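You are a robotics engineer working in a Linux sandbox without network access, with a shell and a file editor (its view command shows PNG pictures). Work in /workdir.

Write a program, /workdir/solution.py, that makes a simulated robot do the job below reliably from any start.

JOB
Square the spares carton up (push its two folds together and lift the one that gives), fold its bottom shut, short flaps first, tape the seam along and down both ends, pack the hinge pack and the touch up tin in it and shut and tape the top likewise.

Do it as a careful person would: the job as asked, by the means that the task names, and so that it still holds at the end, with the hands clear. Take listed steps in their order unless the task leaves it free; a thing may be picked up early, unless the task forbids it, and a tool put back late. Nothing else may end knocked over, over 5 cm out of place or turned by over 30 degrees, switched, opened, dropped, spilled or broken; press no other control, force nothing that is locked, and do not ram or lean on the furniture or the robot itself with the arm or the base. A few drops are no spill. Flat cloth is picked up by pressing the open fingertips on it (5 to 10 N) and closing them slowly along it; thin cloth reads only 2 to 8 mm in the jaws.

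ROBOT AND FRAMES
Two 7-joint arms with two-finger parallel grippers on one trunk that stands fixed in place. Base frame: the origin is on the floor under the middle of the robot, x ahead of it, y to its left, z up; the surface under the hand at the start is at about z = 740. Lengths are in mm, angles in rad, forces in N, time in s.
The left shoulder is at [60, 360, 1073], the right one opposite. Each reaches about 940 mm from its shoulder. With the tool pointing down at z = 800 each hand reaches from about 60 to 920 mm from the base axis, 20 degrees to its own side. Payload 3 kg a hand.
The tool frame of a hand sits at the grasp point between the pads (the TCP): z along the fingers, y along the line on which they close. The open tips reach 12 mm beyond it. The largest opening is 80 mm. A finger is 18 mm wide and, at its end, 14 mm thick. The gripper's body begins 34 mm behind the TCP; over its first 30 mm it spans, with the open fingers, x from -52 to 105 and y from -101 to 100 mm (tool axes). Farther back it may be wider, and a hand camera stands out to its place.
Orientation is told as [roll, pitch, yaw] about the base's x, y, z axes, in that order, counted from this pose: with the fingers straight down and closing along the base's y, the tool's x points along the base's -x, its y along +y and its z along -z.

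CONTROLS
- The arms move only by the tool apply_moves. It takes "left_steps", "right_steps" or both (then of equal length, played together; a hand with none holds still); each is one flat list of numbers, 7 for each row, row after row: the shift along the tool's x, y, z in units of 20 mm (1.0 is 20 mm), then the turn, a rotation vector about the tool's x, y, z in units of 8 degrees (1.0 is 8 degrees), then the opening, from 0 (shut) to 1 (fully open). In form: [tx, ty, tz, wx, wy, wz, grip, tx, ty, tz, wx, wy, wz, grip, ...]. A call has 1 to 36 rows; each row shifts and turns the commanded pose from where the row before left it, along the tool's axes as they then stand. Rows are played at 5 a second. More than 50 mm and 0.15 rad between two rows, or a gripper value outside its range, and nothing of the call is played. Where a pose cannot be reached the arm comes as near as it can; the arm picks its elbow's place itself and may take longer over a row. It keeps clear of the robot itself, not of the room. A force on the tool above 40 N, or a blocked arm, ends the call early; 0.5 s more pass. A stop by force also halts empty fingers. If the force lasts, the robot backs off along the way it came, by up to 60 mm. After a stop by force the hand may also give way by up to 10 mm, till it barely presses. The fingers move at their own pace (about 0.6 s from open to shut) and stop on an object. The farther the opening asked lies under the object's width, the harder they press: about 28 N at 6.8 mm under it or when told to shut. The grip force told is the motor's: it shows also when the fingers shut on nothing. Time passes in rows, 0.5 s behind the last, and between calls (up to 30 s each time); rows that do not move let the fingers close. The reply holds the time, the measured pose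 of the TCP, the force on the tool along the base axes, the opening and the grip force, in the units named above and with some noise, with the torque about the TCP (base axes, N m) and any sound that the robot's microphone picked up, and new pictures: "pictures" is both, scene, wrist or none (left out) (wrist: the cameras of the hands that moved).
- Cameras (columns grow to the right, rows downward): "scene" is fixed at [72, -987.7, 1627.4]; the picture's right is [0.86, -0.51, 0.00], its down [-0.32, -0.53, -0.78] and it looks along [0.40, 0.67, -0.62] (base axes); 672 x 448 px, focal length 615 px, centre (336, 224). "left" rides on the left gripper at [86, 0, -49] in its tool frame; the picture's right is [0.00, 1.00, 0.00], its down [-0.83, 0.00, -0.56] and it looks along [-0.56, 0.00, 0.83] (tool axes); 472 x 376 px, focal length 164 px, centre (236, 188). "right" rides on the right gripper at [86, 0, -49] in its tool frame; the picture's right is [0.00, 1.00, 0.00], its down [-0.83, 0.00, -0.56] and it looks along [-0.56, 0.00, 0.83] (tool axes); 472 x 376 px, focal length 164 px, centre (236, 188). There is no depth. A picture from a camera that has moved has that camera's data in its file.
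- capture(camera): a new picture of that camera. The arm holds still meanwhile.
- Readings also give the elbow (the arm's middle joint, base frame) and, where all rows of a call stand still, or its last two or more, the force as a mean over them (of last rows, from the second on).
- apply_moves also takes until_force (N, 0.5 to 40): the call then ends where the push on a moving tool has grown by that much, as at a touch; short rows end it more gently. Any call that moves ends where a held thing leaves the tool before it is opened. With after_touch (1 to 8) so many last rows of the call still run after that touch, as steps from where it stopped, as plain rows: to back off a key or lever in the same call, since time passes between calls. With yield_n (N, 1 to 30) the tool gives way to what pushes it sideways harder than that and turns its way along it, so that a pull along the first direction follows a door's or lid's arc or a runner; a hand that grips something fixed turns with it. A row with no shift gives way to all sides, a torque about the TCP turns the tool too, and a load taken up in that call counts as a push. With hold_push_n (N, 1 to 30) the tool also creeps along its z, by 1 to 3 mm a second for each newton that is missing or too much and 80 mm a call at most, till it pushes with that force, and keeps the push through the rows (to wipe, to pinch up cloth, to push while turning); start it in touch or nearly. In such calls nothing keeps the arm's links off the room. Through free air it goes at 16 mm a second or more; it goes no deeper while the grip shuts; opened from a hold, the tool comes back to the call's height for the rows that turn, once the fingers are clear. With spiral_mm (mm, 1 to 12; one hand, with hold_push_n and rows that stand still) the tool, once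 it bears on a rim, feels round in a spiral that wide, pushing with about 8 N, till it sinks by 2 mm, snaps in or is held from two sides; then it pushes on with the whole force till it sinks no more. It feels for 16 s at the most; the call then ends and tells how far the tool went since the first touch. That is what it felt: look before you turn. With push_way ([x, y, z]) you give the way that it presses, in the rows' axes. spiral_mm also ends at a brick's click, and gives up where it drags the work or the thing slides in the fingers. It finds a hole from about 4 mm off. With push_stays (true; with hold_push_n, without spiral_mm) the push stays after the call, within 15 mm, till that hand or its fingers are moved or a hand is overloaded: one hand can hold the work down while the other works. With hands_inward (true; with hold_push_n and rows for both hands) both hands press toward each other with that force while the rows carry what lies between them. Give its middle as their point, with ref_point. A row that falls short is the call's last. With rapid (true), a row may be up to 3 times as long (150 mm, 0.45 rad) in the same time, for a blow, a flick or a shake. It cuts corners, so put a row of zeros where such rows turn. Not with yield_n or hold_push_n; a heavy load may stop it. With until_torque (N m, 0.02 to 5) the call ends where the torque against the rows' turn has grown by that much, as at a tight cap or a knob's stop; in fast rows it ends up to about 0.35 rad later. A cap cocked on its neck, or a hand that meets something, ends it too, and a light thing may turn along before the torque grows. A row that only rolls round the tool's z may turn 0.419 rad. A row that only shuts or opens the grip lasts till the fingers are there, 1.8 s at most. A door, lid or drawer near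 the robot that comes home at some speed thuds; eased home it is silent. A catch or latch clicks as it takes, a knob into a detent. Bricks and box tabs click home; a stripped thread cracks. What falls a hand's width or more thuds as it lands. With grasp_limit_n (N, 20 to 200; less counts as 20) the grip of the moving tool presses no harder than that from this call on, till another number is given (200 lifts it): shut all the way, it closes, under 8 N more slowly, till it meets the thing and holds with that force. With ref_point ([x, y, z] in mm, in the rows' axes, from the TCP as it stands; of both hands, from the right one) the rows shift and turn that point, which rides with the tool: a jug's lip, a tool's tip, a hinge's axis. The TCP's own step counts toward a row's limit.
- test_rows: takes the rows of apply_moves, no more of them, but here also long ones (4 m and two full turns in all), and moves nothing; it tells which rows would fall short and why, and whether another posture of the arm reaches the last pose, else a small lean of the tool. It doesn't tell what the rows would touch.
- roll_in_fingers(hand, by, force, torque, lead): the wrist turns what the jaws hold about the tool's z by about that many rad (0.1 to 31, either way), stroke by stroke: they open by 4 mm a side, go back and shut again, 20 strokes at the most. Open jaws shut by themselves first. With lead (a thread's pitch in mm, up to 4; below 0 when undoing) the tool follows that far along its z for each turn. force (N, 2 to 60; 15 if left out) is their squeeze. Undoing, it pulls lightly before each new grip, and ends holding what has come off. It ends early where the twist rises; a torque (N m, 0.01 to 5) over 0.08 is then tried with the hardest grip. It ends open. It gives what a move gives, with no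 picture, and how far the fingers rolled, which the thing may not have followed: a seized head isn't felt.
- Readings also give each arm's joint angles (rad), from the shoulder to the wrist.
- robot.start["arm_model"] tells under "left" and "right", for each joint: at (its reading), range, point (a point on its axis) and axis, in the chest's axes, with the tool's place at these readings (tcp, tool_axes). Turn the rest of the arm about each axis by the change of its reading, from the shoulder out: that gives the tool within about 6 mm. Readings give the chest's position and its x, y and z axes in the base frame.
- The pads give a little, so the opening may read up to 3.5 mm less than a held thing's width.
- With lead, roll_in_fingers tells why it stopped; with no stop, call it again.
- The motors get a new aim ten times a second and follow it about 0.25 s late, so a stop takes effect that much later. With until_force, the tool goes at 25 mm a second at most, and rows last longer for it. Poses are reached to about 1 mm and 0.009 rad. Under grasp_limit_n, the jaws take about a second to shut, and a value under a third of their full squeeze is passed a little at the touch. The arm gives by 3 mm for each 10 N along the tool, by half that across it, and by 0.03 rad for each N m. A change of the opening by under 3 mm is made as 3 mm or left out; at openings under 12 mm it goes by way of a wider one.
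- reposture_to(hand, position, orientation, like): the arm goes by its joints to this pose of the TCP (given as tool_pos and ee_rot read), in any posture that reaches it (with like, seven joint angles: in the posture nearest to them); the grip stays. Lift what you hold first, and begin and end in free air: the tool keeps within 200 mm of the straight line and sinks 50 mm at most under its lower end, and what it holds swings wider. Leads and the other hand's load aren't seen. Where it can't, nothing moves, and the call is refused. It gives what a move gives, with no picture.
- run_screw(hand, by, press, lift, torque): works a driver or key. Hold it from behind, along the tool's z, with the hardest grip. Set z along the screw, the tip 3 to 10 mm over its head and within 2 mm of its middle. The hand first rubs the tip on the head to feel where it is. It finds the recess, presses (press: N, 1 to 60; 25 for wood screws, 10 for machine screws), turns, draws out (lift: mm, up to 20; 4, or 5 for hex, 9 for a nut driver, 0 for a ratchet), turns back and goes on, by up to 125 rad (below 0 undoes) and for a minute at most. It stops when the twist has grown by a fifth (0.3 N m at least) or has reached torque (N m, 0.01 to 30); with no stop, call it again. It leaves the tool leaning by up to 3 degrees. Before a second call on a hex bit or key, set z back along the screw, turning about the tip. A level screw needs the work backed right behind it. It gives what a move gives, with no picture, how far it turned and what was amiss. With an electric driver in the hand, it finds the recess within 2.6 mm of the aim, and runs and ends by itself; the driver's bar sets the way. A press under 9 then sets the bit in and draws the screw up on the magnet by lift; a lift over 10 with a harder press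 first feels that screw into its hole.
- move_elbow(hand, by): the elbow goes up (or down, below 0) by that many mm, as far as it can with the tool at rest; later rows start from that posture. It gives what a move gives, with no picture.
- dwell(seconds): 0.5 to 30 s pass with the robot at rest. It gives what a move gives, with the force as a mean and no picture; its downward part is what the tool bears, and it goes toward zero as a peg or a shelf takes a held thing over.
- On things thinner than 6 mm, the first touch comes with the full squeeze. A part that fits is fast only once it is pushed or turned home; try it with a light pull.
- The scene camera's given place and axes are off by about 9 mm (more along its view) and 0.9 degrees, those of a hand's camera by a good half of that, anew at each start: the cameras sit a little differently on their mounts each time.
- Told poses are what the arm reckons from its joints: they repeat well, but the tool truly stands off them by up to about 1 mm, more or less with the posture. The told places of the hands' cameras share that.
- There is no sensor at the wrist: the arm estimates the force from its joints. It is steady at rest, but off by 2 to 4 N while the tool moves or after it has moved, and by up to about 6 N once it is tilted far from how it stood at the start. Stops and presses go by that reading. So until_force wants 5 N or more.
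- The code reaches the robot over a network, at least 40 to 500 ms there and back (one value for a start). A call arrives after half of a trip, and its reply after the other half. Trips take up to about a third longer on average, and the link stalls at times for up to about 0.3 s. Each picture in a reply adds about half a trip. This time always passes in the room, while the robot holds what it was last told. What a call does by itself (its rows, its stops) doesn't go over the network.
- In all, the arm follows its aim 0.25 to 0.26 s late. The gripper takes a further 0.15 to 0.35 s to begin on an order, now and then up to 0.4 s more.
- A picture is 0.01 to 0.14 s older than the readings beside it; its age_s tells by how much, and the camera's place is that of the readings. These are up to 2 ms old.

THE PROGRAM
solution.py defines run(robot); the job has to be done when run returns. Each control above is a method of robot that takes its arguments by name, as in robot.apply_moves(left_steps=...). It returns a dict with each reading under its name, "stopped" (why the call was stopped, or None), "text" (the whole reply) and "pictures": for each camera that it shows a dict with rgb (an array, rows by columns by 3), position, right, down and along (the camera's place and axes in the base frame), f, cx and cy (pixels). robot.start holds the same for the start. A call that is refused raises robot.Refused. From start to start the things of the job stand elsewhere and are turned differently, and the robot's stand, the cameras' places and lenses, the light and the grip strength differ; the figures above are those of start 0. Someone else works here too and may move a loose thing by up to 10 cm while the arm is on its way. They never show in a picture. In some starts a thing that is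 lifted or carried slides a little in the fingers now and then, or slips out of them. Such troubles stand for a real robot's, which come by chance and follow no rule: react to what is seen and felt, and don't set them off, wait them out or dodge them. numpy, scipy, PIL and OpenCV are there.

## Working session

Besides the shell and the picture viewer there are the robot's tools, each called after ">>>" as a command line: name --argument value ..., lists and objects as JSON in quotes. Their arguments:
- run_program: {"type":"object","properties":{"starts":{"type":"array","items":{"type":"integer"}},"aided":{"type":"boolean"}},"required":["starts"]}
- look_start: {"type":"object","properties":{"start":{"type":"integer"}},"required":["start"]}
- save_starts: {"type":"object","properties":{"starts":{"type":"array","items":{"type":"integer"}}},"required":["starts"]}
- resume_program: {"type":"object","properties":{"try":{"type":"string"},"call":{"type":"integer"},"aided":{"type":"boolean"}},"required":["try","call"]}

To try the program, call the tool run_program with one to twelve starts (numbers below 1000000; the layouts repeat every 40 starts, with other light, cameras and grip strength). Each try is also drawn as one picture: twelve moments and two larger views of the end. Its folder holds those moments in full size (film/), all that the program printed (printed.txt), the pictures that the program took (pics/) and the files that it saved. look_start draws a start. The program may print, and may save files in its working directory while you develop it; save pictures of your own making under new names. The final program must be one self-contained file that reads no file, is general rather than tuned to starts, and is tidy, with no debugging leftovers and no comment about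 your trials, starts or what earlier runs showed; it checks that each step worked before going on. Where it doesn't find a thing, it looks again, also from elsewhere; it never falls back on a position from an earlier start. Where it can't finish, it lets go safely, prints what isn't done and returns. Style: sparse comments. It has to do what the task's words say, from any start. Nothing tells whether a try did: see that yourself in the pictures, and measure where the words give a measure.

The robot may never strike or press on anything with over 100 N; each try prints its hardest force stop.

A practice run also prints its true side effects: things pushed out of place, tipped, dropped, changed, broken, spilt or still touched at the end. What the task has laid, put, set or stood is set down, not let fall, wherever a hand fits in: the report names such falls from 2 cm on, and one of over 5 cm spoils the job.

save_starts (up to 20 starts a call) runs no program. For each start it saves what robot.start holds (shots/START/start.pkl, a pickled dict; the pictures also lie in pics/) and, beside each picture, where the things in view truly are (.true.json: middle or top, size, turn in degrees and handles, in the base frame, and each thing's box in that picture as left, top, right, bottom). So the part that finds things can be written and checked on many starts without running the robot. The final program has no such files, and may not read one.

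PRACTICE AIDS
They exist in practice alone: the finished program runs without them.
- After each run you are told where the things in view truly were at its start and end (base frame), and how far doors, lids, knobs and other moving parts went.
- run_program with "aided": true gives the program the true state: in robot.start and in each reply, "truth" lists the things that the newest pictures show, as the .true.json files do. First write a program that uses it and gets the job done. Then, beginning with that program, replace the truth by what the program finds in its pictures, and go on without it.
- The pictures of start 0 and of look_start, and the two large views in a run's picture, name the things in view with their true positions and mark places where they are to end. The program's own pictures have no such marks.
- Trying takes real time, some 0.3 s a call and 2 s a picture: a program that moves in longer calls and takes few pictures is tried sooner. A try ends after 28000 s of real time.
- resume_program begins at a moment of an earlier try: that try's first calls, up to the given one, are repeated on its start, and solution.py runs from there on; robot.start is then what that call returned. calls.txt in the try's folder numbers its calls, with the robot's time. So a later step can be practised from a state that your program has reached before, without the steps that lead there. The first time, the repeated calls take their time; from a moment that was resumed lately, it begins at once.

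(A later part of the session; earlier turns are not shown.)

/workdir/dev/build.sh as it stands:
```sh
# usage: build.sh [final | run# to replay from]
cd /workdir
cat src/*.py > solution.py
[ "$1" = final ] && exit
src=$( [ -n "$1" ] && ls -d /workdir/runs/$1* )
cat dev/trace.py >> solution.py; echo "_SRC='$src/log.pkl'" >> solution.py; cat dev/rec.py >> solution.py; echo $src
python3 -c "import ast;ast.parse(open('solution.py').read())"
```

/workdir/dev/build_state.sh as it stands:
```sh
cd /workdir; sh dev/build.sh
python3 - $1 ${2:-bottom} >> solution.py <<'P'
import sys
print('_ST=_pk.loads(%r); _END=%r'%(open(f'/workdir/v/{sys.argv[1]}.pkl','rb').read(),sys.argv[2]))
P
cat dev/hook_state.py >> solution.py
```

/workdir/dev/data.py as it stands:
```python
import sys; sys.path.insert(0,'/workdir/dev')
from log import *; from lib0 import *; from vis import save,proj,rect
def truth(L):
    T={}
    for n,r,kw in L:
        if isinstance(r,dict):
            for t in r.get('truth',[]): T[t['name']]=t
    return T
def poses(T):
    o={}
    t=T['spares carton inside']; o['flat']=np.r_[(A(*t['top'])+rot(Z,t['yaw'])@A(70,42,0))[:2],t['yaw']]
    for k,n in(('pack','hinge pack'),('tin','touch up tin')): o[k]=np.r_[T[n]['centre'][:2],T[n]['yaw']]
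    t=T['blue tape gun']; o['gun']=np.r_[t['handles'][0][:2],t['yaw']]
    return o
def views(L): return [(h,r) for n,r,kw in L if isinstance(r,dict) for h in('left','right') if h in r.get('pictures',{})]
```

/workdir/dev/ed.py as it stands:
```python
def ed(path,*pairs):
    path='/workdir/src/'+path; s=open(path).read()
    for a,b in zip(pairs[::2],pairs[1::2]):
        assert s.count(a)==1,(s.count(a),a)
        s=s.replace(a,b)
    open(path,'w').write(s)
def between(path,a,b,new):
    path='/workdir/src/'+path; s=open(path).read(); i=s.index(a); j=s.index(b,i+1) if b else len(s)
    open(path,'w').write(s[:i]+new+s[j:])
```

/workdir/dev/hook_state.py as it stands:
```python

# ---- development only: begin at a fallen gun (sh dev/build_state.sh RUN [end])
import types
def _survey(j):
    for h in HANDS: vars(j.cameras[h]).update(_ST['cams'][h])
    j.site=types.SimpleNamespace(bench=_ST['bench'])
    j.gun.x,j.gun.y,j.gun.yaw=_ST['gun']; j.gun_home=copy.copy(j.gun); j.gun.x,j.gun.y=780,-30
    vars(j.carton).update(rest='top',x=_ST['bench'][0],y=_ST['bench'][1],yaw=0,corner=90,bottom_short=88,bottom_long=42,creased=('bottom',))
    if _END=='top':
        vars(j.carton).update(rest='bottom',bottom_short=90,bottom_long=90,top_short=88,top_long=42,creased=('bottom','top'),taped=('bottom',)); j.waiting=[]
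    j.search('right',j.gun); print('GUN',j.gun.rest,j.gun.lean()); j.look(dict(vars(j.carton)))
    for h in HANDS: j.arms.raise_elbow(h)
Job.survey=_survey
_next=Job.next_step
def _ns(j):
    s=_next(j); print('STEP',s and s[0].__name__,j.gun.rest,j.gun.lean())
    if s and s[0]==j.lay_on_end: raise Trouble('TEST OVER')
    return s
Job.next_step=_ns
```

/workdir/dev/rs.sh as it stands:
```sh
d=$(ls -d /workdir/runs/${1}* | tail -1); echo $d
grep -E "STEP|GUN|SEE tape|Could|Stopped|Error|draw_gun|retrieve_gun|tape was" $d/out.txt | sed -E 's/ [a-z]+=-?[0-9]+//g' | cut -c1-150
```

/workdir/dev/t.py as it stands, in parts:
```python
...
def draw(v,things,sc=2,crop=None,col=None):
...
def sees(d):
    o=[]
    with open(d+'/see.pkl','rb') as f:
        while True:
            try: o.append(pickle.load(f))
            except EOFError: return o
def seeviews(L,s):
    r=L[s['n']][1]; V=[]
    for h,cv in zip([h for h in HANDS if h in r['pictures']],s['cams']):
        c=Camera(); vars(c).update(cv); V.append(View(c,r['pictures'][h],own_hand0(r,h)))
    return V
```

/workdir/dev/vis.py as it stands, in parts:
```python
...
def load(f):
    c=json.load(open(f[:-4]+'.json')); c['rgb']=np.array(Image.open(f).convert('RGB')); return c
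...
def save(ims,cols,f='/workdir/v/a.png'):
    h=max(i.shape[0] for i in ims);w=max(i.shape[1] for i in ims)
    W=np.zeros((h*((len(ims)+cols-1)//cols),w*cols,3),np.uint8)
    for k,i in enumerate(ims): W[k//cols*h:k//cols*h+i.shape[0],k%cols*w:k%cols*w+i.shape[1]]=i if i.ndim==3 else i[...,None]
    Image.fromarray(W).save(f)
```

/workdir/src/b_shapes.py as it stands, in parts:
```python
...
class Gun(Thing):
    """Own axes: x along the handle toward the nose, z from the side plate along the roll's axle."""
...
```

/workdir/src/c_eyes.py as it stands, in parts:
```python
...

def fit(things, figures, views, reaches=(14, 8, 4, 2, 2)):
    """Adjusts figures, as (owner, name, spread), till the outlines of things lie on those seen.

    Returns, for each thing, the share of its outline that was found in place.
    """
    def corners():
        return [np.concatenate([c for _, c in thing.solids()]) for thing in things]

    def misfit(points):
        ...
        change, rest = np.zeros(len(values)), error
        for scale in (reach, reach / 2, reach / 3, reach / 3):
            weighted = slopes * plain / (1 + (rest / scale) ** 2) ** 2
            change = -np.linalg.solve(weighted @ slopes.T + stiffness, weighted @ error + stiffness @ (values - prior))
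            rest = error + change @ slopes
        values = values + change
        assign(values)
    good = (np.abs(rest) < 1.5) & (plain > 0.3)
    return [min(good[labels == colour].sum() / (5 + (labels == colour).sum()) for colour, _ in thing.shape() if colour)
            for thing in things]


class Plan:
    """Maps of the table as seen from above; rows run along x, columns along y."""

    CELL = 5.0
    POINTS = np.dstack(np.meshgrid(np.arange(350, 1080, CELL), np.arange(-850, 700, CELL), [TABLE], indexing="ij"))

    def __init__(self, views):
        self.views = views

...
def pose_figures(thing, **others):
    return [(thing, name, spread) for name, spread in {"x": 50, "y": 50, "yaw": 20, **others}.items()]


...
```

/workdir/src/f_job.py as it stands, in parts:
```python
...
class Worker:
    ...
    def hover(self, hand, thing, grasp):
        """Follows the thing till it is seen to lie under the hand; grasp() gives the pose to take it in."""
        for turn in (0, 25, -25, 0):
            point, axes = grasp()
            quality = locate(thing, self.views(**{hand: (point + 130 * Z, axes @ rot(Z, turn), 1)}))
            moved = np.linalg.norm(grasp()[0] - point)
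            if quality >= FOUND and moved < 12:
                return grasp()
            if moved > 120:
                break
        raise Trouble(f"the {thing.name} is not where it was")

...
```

>>> resume_program --try "066_start10" --call 110 --aided true

```text
start 10: the program ran to its end; ended at 617 s after 120 calls; force stops 0; side effects: none; picture: runs/077_start10/film.png
truly, at the start (base frame, mm): hinge pack middle [672.0, 24.0, 760.0], turned 120.0 degrees; spares carton inside top [714.0, -134.0, 813.0], turned -112.0 degrees; touch up tin middle [806.0, 73.0, 769.0], turned 52.0 degrees; spares carton back bottom flap middle [623.0, -249.0, 751.0], turned to 0.0 degrees (shut 90.0, open 0.0); spares carton right bottom flap middle [615.0, -278.0, 744.0], turned to -0.0 degrees (shut 90.0, open 0.0); spares carton back wall middle [701.0, -280.0, 751.0], turned to 178.0 degrees (shut 90.0, open 0.0); spares carton front bottom flap middle [675.0, -119.0, 742.0], turned to 0.0 degrees (shut 90.0, open 0.0); spares carton right wall middle [690.0, -308.0, 744.0], turned to 2.0 degrees (shut 90.0, open 0.0); spares carton left bottom flap middle [690.0, -92.0, 748.0], turned to 0.0 degrees (shut 90.0, open 0.0); circuit breaker middle [735.0, 375.0, 778.0], turned -90.0 degrees; spares carton left wall middle [764.0, -122.0, 748.0], turned to 2.0 degrees (shut 90.0, open 0.0); spares carton back top flap middle [779.0, -311.0, 751.0], turned to 0.0 degrees (shut 90.0, open 0.0); circuit breaker middle [735.0, 425.0, 778.0], turned -90.0 degrees; spares carton right top flap middle [764.0, -337.0, 744.0], turned to -0.0 degrees (shut 90.0, open 0.0); thumb screw middle [635.0, 460.0, 758.0], turned -90.0 degrees; circuit breaker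 middle [865.0, 390.0, 778.0], turned -90.0 degrees
truly, at the end (base frame, mm): spares carton middle [623.0, -114.0, 859.0], turned 0.0 degrees; hinge pack middle [646.0, 261.0, 760.0], turned -91.0 degrees; spares carton inside top [623.0, -42.0, 901.0], turned 0.0 degrees; touch up tin middle [804.0, 220.0, 769.0], turned -13.0 degrees; spares carton front bottom flap middle [623.0, -78.0, 907.0], turned to 90.3 degrees (shut 90.0, open 0.0); spares carton back bottom flap middle [623.0, -6.0, 907.0], turned to 90.3 degrees (shut 90.0, open 0.0); spares carton left bottom flap middle [557.0, -42.0, 903.0], turned to 89.9 degrees (shut 90.0, open 0.0); spares carton right bottom flap middle [689.0, -42.0, 903.0], turned to 89.9 degrees (shut 90.0, open 0.0); spares carton back wall middle [623.0, 30.0, 859.0], turned to 90.2 degrees (shut 90.0, open 0.0); spares carton left wall middle [521.0, -42.0, 859.0], turned to 89.8 degrees (shut 90.0, open 0.0); spares carton right wall middle [725.0, -42.0, 859.0], turned to 89.8 degrees (shut 90.0, open 0.0); spares carton front top flap middle [623.0, -114.0, 775.0], turned to 0.5 degrees (shut 90.0, open 0.0); spares carton back top flap middle [623.0, 30.0, 775.0], turned to -0.5 degrees (shut 90.0, open 0.0); spares carton right top flap middle [725.0, -42.0, 779.0], turned to -0.0 degrees (shut 90.0, open 0.0); spares carton left top flap middle [521.0, -42.0, 779.0], turned to 0.0 degrees (shut 90.0, open 0.0); circuit breaker middle [735.0, 375.0, 778.0], turned -90.0 degrees
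truly, parts that move: spares carton back bottom flap turns from 90 (shut) to 0 (open) degrees: 0 at the start, -0.5 to 90.3 on the way, 90.3 at the end; spares carton right bottom flap turns from 90 (shut) to 0 (open) degrees: -0 at the start, -0 to 93.4 on the way, 89.9 at the end; spares carton back wall turns from 90 (shut) to 0 (open) degrees: 178 at the start, 76.7 to 178 on the way, 90.2 at the end; spares carton front bottom flap turns from 90 (shut) to 0 (open) degrees: 0 at the start, 0 to 90.3 on the way, 90.3 at the end; spares carton right wall turns from 90 (shut) to 0 (open) degrees: 2 at the start, 2 to 103.3 on the way, 89.8 at the end; spares carton left bottom flap turns from 90 (shut) to 0 (open) degrees: 0 at the start, 0 to 94.1 on the way, 89.9 at the end; spares carton left wall turns from 90 (shut) to 0 (open) degrees: 2 at the start, 2 to 103.3 on the way, 89.8 at the end; spares carton back top flap turns from 90 (shut) to 0 (open) degrees: 0 at the start, -7.1 to 0.7 on the way, -0.5 at the end
```

```bash
cd /workdir; sh dev/rs.sh; sh dev/build_state.sh 066_start21
```

```text
/workdir/runs/077_start10
   SEE tape gun q0.69 [ 747.4 -117.1 -167.4] {'pitch': 0, 'roll': 0} err [-0.6 -0.1 -0.4]
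GUN base [0. 0.]
STEP make_room base [0. 0.]
STEP retrieve_gun base [0. 0.]
#15 retrieve_gun:965 t360 R[718 -123 980] F[0 -1 -1] 
#16 retrieve_gun:966 t368 R[717 -123 803] F[0 -1 1] 
#17 retrieve_gun:966 t370 R[717 -124 769] F[-0 0 -0] 
#18 retrieve_gun:968 t371 R[717 -124 769] F[-0 0 0] w22.0 in[32 -0 -0] p-0 d0 
#19 retrieve_gun:970 t379 R[688 -500 770] F[0 1 -0] w22.0 in[27 0 2] p-0 d-0 
#20 retrieve_gun:970 t385 R[658 -437 771] F[-0 -0 5] w22.0 in[25 0 2] p0 d-1 
#21 retrieve_gun:971 t387 R[658 -437 768] F[0 0 0] 
#22 retrieve_gun:972 t389 R[658 -437 829] F[0 -1 -0] 
#23 retrieve_gun:973 t391 R[658 -438 1020] F[2 -1 -0] 
   SEE tape gun q0.80 [ 635.  -425.6  -29.9] {'pitch': 0, 'roll': 0} err [-1.  -0.6  0.1]
STEP take_gun base [0. 0.]
   SEE tape gun q0.82 [ 634.8 -425.   -30.1] {} err [-1.2  0.  -0.1]
   SEE tape gun q0.56 [ 633.8 -424.8  -30.1] {} err [-2.2  0.2 -0.1]
STEP put_gun_back base [0. 0.]
   SEE tape gun q0.70 [ 640.8 -542.7   10.2] {} err [-1.2 -0.7  0.2]
STEP turn_seam_ahead base [0. 0.]
STEP take_gun base [0. 0.]
   SEE tape gun q0.75 [ 640.7 -542.7   10.1] {} err [-1.3 -0.7  0.1]
   SEE tape gun q0.61 [ 640.4 -542.6   10.2] {} err [-1.6 -0.6  0.2]
STEP tape base [0. 0.]
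   SEE tape gun q0.73 [ 641.8 -543.9   10.3] {} err [-1.2  0.1  0.3]
STEP lay_on_end base [0. 0.]
Stopped, as TEST OVER. Still to do: pack the hinge pack, pack the touch up tin, shut and tape the top.
```

>>> resume_program --try "066_start21" --call 105 --aided true

```text
start 21: the program ran to its end; ended at 678 s after 142 calls; force stops 0; side effects: none; picture: runs/078_start21/film.png
truly, at the start (base frame, mm): spares carton middle [748.0, 141.0, 742.0], turned -100.0 degrees; hinge pack middle [548.0, 226.0, 760.0], turned -129.0 degrees; spares carton inside top [706.0, 148.0, 813.0], turned -100.0 degrees; touch up tin middle [560.0, 57.0, 769.0], turned 64.0 degrees; circuit breaker middle [635.0, 475.0, 778.0], turned -90.0 degrees; spares carton back bottom flap middle [640.0, 18.0, 751.0], turned to 0.0 degrees (shut 90.0, open 0.0); circuit breaker middle [635.0, 525.0, 778.0], turned -90.0 degrees; thumb screw middle [535.0, 560.0, 758.0], turned -90.0 degrees; fault current switch middle [635.0, 590.0, 778.0], turned -90.0 degrees; spares carton back wall middle [723.0, 3.0, 751.0], turned to 178.0 degrees (shut 90.0, open 0.0); circuit breaker middle [765.0, 490.0, 778.0], turned -90.0 degrees; spares carton left bottom flap middle [674.0, 185.0, 748.0], turned to 0.0 degrees (shut 90.0, open 0.0); blue tape gun middle [641.0, -294.0, 769.0], turned 10.0 degrees; spares carton front bottom flap middle [665.0, 156.0, 742.0], turned to 0.0 degrees (shut 90.0, open 0.0); circuit breaker middle [765.0, 540.0, 778.0], turned -90.0 degrees; spares carton left wall middle [753.0, 171.0, 748.0], turned to 2.0 degrees (shut 90.0, open 0.0)
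truly, at the end (base frame, mm): spares carton middle [581.0, 91.0, 859.0], turned -180.0 degrees; hinge pack middle [769.0, 375.0, 760.0], turned -135.0 degrees; spares carton inside top [581.0, 20.0, 901.0], turned -180.0 degrees; touch up tin middle [536.0, 374.0, 769.0], turned 45.0 degrees; spares carton front bottom flap middle [581.0, 56.0, 907.0], turned to 90.3 degrees (shut 90.0, open 0.0); spares carton back bottom flap middle [581.0, -17.0, 907.0], turned to 90.3 degrees (shut 90.0, open 0.0); spares carton back wall middle [581.0, -52.0, 859.0], turned to 90.2 degrees (shut 90.0, open 0.0); spares carton left bottom flap middle [647.0, 20.0, 903.0], turned to 90.0 degrees (shut 90.0, open 0.0); spares carton right bottom flap middle [515.0, 19.0, 903.0], turned to 90.0 degrees (shut 90.0, open 0.0); spares carton left wall middle [683.0, 20.0, 859.0], turned to 89.8 degrees (shut 90.0, open 0.0); spares carton right wall middle [479.0, 19.0, 859.0], turned to 89.8 degrees (shut 90.0, open 0.0); spares carton front top flap middle [581.0, 92.0, 775.0], turned to -0.2 degrees (shut 90.0, open 0.0); spares carton back top flap middle [581.0, -52.0, 775.0], turned to 0.7 degrees (shut 90.0, open 0.0); spares carton left top flap middle [682.0, 20.0, 779.0], turned to 1.2 degrees (shut 90.0, open 0.0); spares carton right top flap middle [479.0, 19.0, 779.0], turned to -0.0 degrees (shut 90.0, open 0.0); blue tape gun middle [645.0, -291.0, 769.0], turned 10.0 degrees
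truly, parts that move: spares carton back bottom flap turns from 90 (shut) to 0 (open) degrees: 0 at the start, 0 to 90.3 on the way, 90.3 at the end; spares carton back wall turns from 90 (shut) to 0 (open) degrees: 178 at the start, 76.3 to 178 on the way, 90.2 at the end; spares carton left bottom flap turns from 90 (shut) to 0 (open) degrees: 0 at the start, 0 to 93.4 on the way, 90 at the end; spares carton front bottom flap turns from 90 (shut) to 0 (open) degrees: 0 at the start, 0 to 90.3 on the way, 90.3 at the end; spares carton left wall turns from 90 (shut) to 0 (open) degrees: 2 at the start, 2 to 103.7 on the way, 89.8 at the end; spares carton left top flap turns from 90 (shut) to 0 (open) degrees: 0 at the start, 0 to 1.2 on the way, 1.2 at the end; spares carton front top flap turns from 90 (shut) to 0 (open) degrees: 0 at the start, -6 to 1.5 on the way, -0.2 at the end; spares carton back top flap turns from 90 (shut) to 0 (open) degrees: 0 at the start, -0.8 to 8.8 on the way, 0.7 at the end
```

```bash
cd /workdir; sh dev/rs.sh
```

```text
/workdir/runs/078_start21
   SEE tape gun q0.77 [ 851.7 -233.8  156.1] {'pitch': 1, 'roll': 0} err [-1.3  0.2 -0.9]
GUN face [  -3.4 -180.1]
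STEP make_room face [  -3.4 -180.1]
STEP retrieve_gun face [  -3.4 -180.1]
#13 retrieve_gun:965 t326 R[622 -168 980] F[1 -1 -0] 
#14 retrieve_gun:966 t334 R[623 -168 804] F[-0 -0 -2] 
#15 retrieve_gun:966 t336 R[623 -168 774] F[1 -0 -0] 
#16 retrieve_gun:968 t337 R[623 -168 774] F[1 -0 -1] w24.0 
#17 retrieve_gun:970 t345 R[536 -193 775] F[-1 -0 -1] w24.0 
#18 retrieve_gun:971 t346 R[536 -194 775] F[0 0 -2] 
#19 retrieve_gun:972 t348 R[535 -194 834] F[0 0 -2] 
#20 retrieve_gun:973 t351 R[535 -194 1020] F[0 1 -3] 
   SEE tape gun q0.87 [ 635.5 -427.7  105.3] {'pitch': 0, 'roll': -2} err [-1.5 -0.7  0.3]
STEP retrieve_gun face [  -3.8 -182.4]
#25 retrieve_gun:965 t383 R[633 -410 978] F[-0 -0 -2] 
#26 retrieve_gun:966 t391 R[631 -398 799] F[2 -1 -1] 
#27 retrieve_gun:966 t393 R[630 -396 759] F[1 -1 -3] 
#28 retrieve_gun:968 t395 R[630 -396 759] F[2 -0 -2] w21.9 in[37 0 -4] p-21 d0 
#29 retrieve_gun:970 t402 R[638 -182 825] F[-7 0 2] w21.9 in[36 -0 -4] p-21 d-1 
#30 retrieve_gun:970 t405 R[643 -209 860] F[-4 -1 -7] w21.9 in[37 -0 -4] p-21 d-1 
#31 retrieve_gun:971 t406 R[642 -209 860] F[-3 -2 0] 
#32 retrieve_gun:972 t408 R[612 -260 860] F[-1 -0 -1] 
#33 retrieve_gun:973 t410 R[611 -260 1018] F[-4 -3 0] 
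   SEE tape gun q0.65 [ 600.2 -224.8  -29.2] {'pitch': 50, 'roll': -2} err [-11.8 -29.8   0.8]
STEP retrieve_gun rim [ 29.9 -91.8]
#38 retrieve_gun:965 t444 R[636 -212 982] F[0 -1 -2] 
#39 retrieve_gun:966 t450 R[636 -213 871] F[0 1 0] 
#40 retrieve_gun:968 t451 R[636 -213 871] F[-1 2 -0] w33.9 in[30 0 -3] p-10 d36 
#41 retrieve_gun:970 t461 R[613 -214 803] F[1 -1 -2] w33.9 in[29 0 -1] p-11 d35 right hand out of reach, approached as far as the arm can: row 32 (row
#42 retrieve_gun:971 t463 R[613 -214 803] F[-1 -0 -1] 
#43 retrieve_gun:972 t464 R[607 -215 807] F[-1 2 -2] right hand out of reach, approached as far as the arm can: row 2 (row 2: joint 2, 5 at its end (1
#44 retrieve_gun:972 t465 R[601 -217 812] F[-1 1 -1] right hand out of reach, approached as far as the arm can: row 1 (row 1: joint 2, 5 at its end (1
#45 retrieve_gun:972 t466 R[599 -216 812] F[-0 -1 -2] right hand out of reach, approached as far as the arm can: row 1 (row 1: joint 5 at its end (1 i
Could not retrieve gun: a pose is out of reach.
   SEE tape gun q0.86 [ 599.  -188.   -64.2] {'pitch': 0, 'roll': 0} err [-3.   1.  -1.2]
STEP take_gun base [0. 0.]
   SEE tape gun q0.42 [ 599.  -188.   -64.2] {} err [-3.   1.  -1.2]
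   SEE tape gun q0.40 [ 599.  -188.   -64.2] {} err [-3.   1.  -1.2]
   SEE tape gun q0.52 [ 597.8 -185.7  -64.8] {} err [-4.2  3.3 -1.8]
   SEE tape gun q0.47 [ 597.6 -183.6  -64.5] {} err [-4.4  5.4 -1.5]
STEP put_gun_back base [0. 0.]
   SEE tape gun q0.77 [ 555.9 -324.6   10.5] {} err [-1.1  0.4 -0.5]
STEP turn_seam_ahead base [0. 0.]
STEP take_gun base [0. 0.]
   SEE tape gun q0.73 [ 556.  -324.4   10.5] {} err [-1.   0.6 -0.5]
   SEE tape gun q0.57 [ 555.8 -324.4   10.5] {} err [-1.2  0.6 -0.5]
STEP tape base [0. 0.]
   SEE tape gun q0.71 [ 555.7 -324.1   10.2] {} err [-0.3  0.9  0.2]
STEP lay_on_end base [0. 0.]
Stopped, as TEST OVER. Still to do: pack the hinge pack, pack the touch up tin, shut and tape the top.
```

```bash
cd /workdir; ls dev; cat dev/trace.py | head -80; ls runs/078_start21 runs/078_start21/pics | head -120 | tr '\n' ' '
```

```text
build.sh
build_state.sh
bx.sh
chk1.py
chk2.py
data.py
drift.py
e1.py
e10.py
e11.py
e12.py
e13.py
e14.py
e15.py
e16.py
e17.py
e18.py
e19.py
e2.py
e20.py
e21.py
e3.py
e4.py
e5.py
e6.py
e7.py
e8.py
e9.py
ed.py
edge.py
ends.py
fallen.py
finals.py
h1.py
h12.py
h3.py
h4.py
h7.py
held.py
hook_drop.py
hook_face.py
hook_far.py
hook_state.py
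jt.py
kin.py
last.py
last.sh
lay.py
lib0.py
log.py
mk.sh
mock.py
mont.py
moved.py
o.sh
p.sh
pieces.py
plot.py
probe_state.py
rec.py
refit.py
rips.py
rs.sh
s1.py
slid.py
slips.py
sum.py
t.py
trace.py
truth.py
vis.py
x1.py
x2.py
x3.py

# ---- development only: tracing
import sys as _sys, pickle as _pk
np.set_printoptions(precision=1,suppress=True,linewidth=250)
_S=dict(n=0,T={},arms=None)
def _f(v): return '['+' '.join(f'{x:.0f}' for x in v)+']'
def _who():
    f=_sys._getframe(2); o=[]
    while f:
        if f.f_code.co_name not in("look_from","views","<listcomp>","move",'_move','shift','grip','opposed','_locate','f','apply_moves','<lambda>'): return f'{f.f_code.co_name}:{f.f_lineno}'
        f=f.f_back
def _T(r): return {t['name'].replace('spares carton ','').replace('spares carton','front wall'):t for t in r.get('truth',[])}
class _Tr:
    def __init__(s,r): s._r=r; s.start=r.start; s.Refused=r.Refused
    def __getattr__(s,name):
        def f(**kw):
            assert _S['n']<700,'too many calls'
            r=getattr(s._r,name)(**kw); _S['n']+=1; T=_S['T']=_T(r)
            o=f"#{_S['n']} {_who()} t{r.get('clock',0):.0f}"
            for h in HANDS:
                if h+'_tool_pos' in r and (h+'_steps' in kw or name!='apply_moves' or np.linalg.norm(r[h+'_wrist_force'])>7):
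                    o+=f" {h[0].upper()}{_f(r[h+'_tool_pos'])} F{_f(r[h+'_wrist_force'])}"+(f" w{r[h+'_gripper_width']}" if r[h+'_grasp_force']>3 else '')
            o+=' '+' '.join(''.join(w[0] for w in k.split())+f"={t['now']:.0f}" for k,t in sorted(T.items()) if 'now' in t and abs(t['now'])>=1 and k.split()[-1] in('flap','wall') and k not in('back wall','right wall'))
            for h,nm in(('right','blue tape gun'),('left','hinge pack'),('left','touch up tin')):
                g=T.get(nm)
                if g and r.get(h+'_grasp_force',0)>3 and r[h+'_gripper_width']>15:
                    p=vec(*r[h+'_tool_pos']); G=Rotation.from_euler('xyz',r[h+'_ee_rot']).as_matrix(); c=vec(*g['centre']); q=vec(*g.get('handles',[c])[0])
                    if np.linalg.norm(q-p)<90:
                        o+=' in'+_f(G.T@(p-q)); c=G.T@(c-q)
                        o+=' p%.0f d%.0f'%(np.degrees(np.arctan2(c[1],c[0]))-10.6,-np.degrees(np.arctan2(c[2],c[0]))) if h=='right' else f" t{g.get('tilt')}"
            odd=[l for l in r['text'].split('\n') if not l.startswith(('clock','left_','right_','chest','stops so far','left joints allow','right joints allow'))]
            print(o,' | '.join(odd).replace('the force on the tool changed by as much as was asked; the commanded pose now lies on the row\'s line, as far along as the tool got','touch')[:200])
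            return r
        return f
def _true(thing):
    T=_S['T']
    if thing.name=='spares carton':
        for a,b in(('front wall','back wall'),('left wall','right wall')):
            if a in T and b in T:
                p,q=vec(*T[a]['centre']),vec(*T[b]['centre']); y=T.get('front wall',{}).get('yaw',np.nan)
                return np.r_[(p+q)[:2]/2,y]
        return
    t=T.get({'tape gun':'blue tape gun'}.get(thing.name,thing.name))
    if t: return np.r_[(t['handles'][0] if 'handles' in t else t['centre'])[:2],t['yaw']]
_locate0=locate
def _locate(thing,views,guesses=(),**others):
    before=dict(vars(thing)); q=_locate0(thing,views,guesses,**others); t=_true(thing); p=vec(thing.x,thing.y,thing.yaw)
    print(f"   SEE {thing.name} q{q:.2f} {p}",{k:round(getattr(thing,k)) for k in others},'' if t is None else f'err {wrap(p-t,vec(9999,9999,min(90,thing.period)))}')
    with open('see.pkl','ab') as f: _pk.dump(dict(n=_S['n'],before=before,after=dict(vars(thing)),q=q,guesses=guesses,others=others,cams=[dict(vars(v.camera)) for v in views],who=_who()),f)
    return q
locate=_locate
_run0=run
def run(robot): _run0(_Tr(robot))
runs/078_start21: calls.txt film film.png log.pkl out.txt pics printed.txt see.pkl solution.py  runs/078_start21/pics: 141_right.json 141_right.png 142_right.json 142_right.png 143_left.json 143_left.png 143_right.json 143_right.png 153_left.json 153_left.png 153_right.json 153_right.png 164_right.json 164_right.png 166_right.json 166_right.png 167_left.json 167_left.png 167_right.json 167_right.png 180_right.json 180_right.png 181_right.json 181_right.png 182_left.json 182_left.png 182_right.json 182_right.png 196_right.json 196_right.png 197_right.json 197_right.png 198_left.json 198_left.png 198_right.json 198_right.png 202_right.json 202_right.png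 203_right.json 203_right.png 204_right.json 204_right.png 205_right.json 205_right.png 211_left.json 211_left.png 213_right.json 213_right.png 218_right.json 218_right.png 220_left.json 220_left.png 220_right.json 220_right.png 229_left.json 229_left.png 229_right.json 229_right.png 231_right.json 231_right.png 232_right.json 232_right.png 237_left.json 237_left.png 243_right.json 243_right.png 279_right.json 279_right.png 285_right.json 285_right.png 290_right.json 290_right.png 292_left.json 292_left.png 292_right.json 292_right.png 
```

```bash
cd /workdir; cat dev/refit.py; sed -n 1,40p dev/vis.py
```

```text
# re-run the recorded looks at a thing with the present code: refit.py NAME RUN...
exec(open('/workdir/dev/t.py').read())
mk={'tape gun':Gun,'hinge pack':hinge_pack,'touch up tin':touch_up_tin,'spares carton':Carton}
for d in [d for a in sys.argv[2:] for d in sorted(glob.glob('/workdir/runs/'+a+'*')) if '051_start15' not in d]:
    L=load(d); o=[]
    for s in sees(d):
        nm=s['after']['name']
        if sys.argv[1] in nm and s['n']>5 and len(s['cams'])==len(L[s['n']][1]['pictures']):
            g=mk[nm](); vars(g).update({k:v for k,v in s['before'].items() if k!='own_parts'}); q=locate(g,seeviews(L,s),s['guesses'],**s['others'])
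            o.append(f"{s['q']:.2f}>{q:.2f}({np.hypot(g.x-s['after']['x'],g.y-s['after']['y']):.1f})")
    print(d[-11:],*o)
import json,numpy as np,cv2
from PIL import Image
def load(f):
    c=json.load(open(f[:-4]+'.json')); c['rgb']=np.array(Image.open(f).convert('RGB')); return c
def proj(c,P):
    d=P-np.array(c['position']); z=d@np.array(c['along'])
    return c['cx']+c['f']*(d@np.array(c['right']))/z, c['cy']+c['f']*(d@np.array(c['down']))/z,z
def rect(c,o,a,b,ra,rb,sc=4,grid=20):
    o,a,b=map(lambda v:np.array(v,float),(o,a,b))
    A,B=np.meshgrid(np.arange(ra[0],ra[1],1/sc),np.arange(rb[0],rb[1],1/sc))
    u,v,z=proj(c,o+A[...,None]*a+B[...,None]*b)
    im=cv2.remap(c['rgb'],(u-.5).astype('f4'),(v-.5).astype('f4'),cv2.INTER_CUBIC)
    ov=im.copy()
    for t in range(int(np.ceil(ra[0]/grid))*grid,ra[1],grid):
        x=int((t-ra[0])*sc);cv2.line(ov,(x,0),(x,9999),(0,255,255));cv2.putText(im,str(t),(x,12),0,.4,(255,255,0));cv2.putText(ov,str(t),(x,12),0,.4,(255,255,0))
    for t in range(int(np.ceil(rb[0]/grid))*grid,rb[1],grid):
        y=int((t-rb[0])*sc);cv2.line(ov,(0,y),(9999,y),(0,255,255));cv2.putText(im,str(t),(0,y),0,.4,(255,255,0));cv2.putText(ov,str(t),(0,y),0,.4,(255,255,0))
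    return cv2.addWeighted(im,.75,ov,.25,0)
def save(ims,cols,f='/workdir/v/a.png'):
    h=max(i.shape[0] for i in ims);w=max(i.shape[1] for i in ims)
    W=np.zeros((h*((len(ims)+cols-1)//cols),w*cols,3),np.uint8)
    for k,i in enumerate(ims): W[k//cols*h:k//cols*h+i.shape[0],k%cols*w:k%cols*w+i.shape[1]]=i if i.ndim==3 else i[...,None]
    Image.fromarray(W).save(f)
```

```bash
cd /workdir; cat dev/t.py
```

```text
import sys,glob,time; sys.path.insert(0,'/workdir/dev')
from data import dirs,load,truth,poses,save
import data
for f in sorted(glob.glob('/workdir/src/*.py')): exec(compile(open(f).read(),f,'exec'))
np.set_printoptions(precision=2,suppress=True,linewidth=200)
def own_hand0(r,h):
    p=vec(*r[h+'_tool_pos']); R=Rotation.from_euler('xyz',r[h+'_ee_rot']).as_matrix()@DOWN; w=r[h+'_gripper_width']/2
    P=[np.r_[block((-13,13),(s*(w-6),s*(w+19)),(16,)),block((-15,15),(s*(w+8),s*(w+55)),(-34,))] for s in(1,-1)]+[block((-30,26),(-101,101),(-31,-80))]
    return [q@R.T+p for q in P]
def mkviews(L,cams=None,sel=None):
    cams=cams or {h:Camera() for h in HANDS}
    V=[]
    for h,r in data.views(L):
        v=View(cams[h],r['pictures'][h],own_hand0(r,h)); v.h=h; v.r=r; V.append(v)
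    for h in HANDS:
        if cams[h].tint is None: learn_tint(cams[h],[v for v in V if v.h==h])
    return cams,V
def draw(v,things,sc=2,crop=None,col=None):
    im=v.rgb.astype(np.uint8) if col is None else np.repeat((v.colours[col]*255).astype(np.uint8)[...,None],3,2)
    im=(im*(.6+.4*v.clear[...,None])).astype(np.uint8)
    im=cv2.resize(im,None,fx=sc,fy=sc,interpolation=cv2.INTER_CUBIC); allp=[]
    for t in things:
        S=t.solids(); P=v.project(np.concatenate([c for _,c in S])); i,j,s,n,c=v.outline(S); allp.append(P)
        for p in P[i]*(1-s)+P[j]*s: cv2.circle(im,tuple(np.round(((p+.5)*sc-.5)*16).astype(int).tolist()),12,(255,0,255),-1,cv2.LINE_AA,4)
    if crop:
        P=np.concatenate(allp); c=((P.min(0)+P.max(0))/2*sc); im=cv2.getRectSubPix(im,crop,(float(round(c[0]))+.5,float(round(c[1]))+.5))
    return im[::-1,::-1].copy()
import pickle
def sees(d):
    o=[]
    with open(d+'/see.pkl','rb') as f:
        while True:
            try: o.append(pickle.load(f))
            except EOFError: return o
def seeviews(L,s):
    r=L[s['n']][1]; V=[]
    for h,cv in zip([h for h in HANDS if h in r['pictures']],s['cams']):
        c=Camera(); vars(c).update(cv); V.append(View(c,r['pictures'][h],own_hand0(r,h)))
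    return V
```

```bash
cd /workdir; cat > dev/gv.py <<'E'
exec(open('/workdir/dev/t.py').read())
ims=[]
for d in sys.argv[2:]:
    d=glob.glob('/workdir/runs/'+d+'*')[0]; L=load(d)
    for s in sees(d):
        if 'gun' in s['after']['name'] and s['q']<float(sys.argv[1]) and len(s['cams'])==1:
            g=Gun(); vars(g).update({k:v for k,v in s['after'].items()}); V=seeviews(L,s); fit([g],pose_figures(g),V)
            print(d[-11:],s['n'],s['who'],s['q'])
            ims+= [draw(V[0],[g],1),draw(V[0],[g],1,col='blue'),draw(V[0],[g],1,col='orange')]
import vis; vis.save(ims[:12],3)
E
python3 dev/gv.py 0.5 078 076
```

```text
078_start21 54 hover:805 0.4222222222222222
078_start21 55 hover:805 0.39622641509433965
078_start21 57 has_moved:816 0.4722222222222222
76_start187 38 hover:805 0.425531914893617
76_start187 40 has_moved:816 0.4552238805970149
```

View /workdir/v/a.png

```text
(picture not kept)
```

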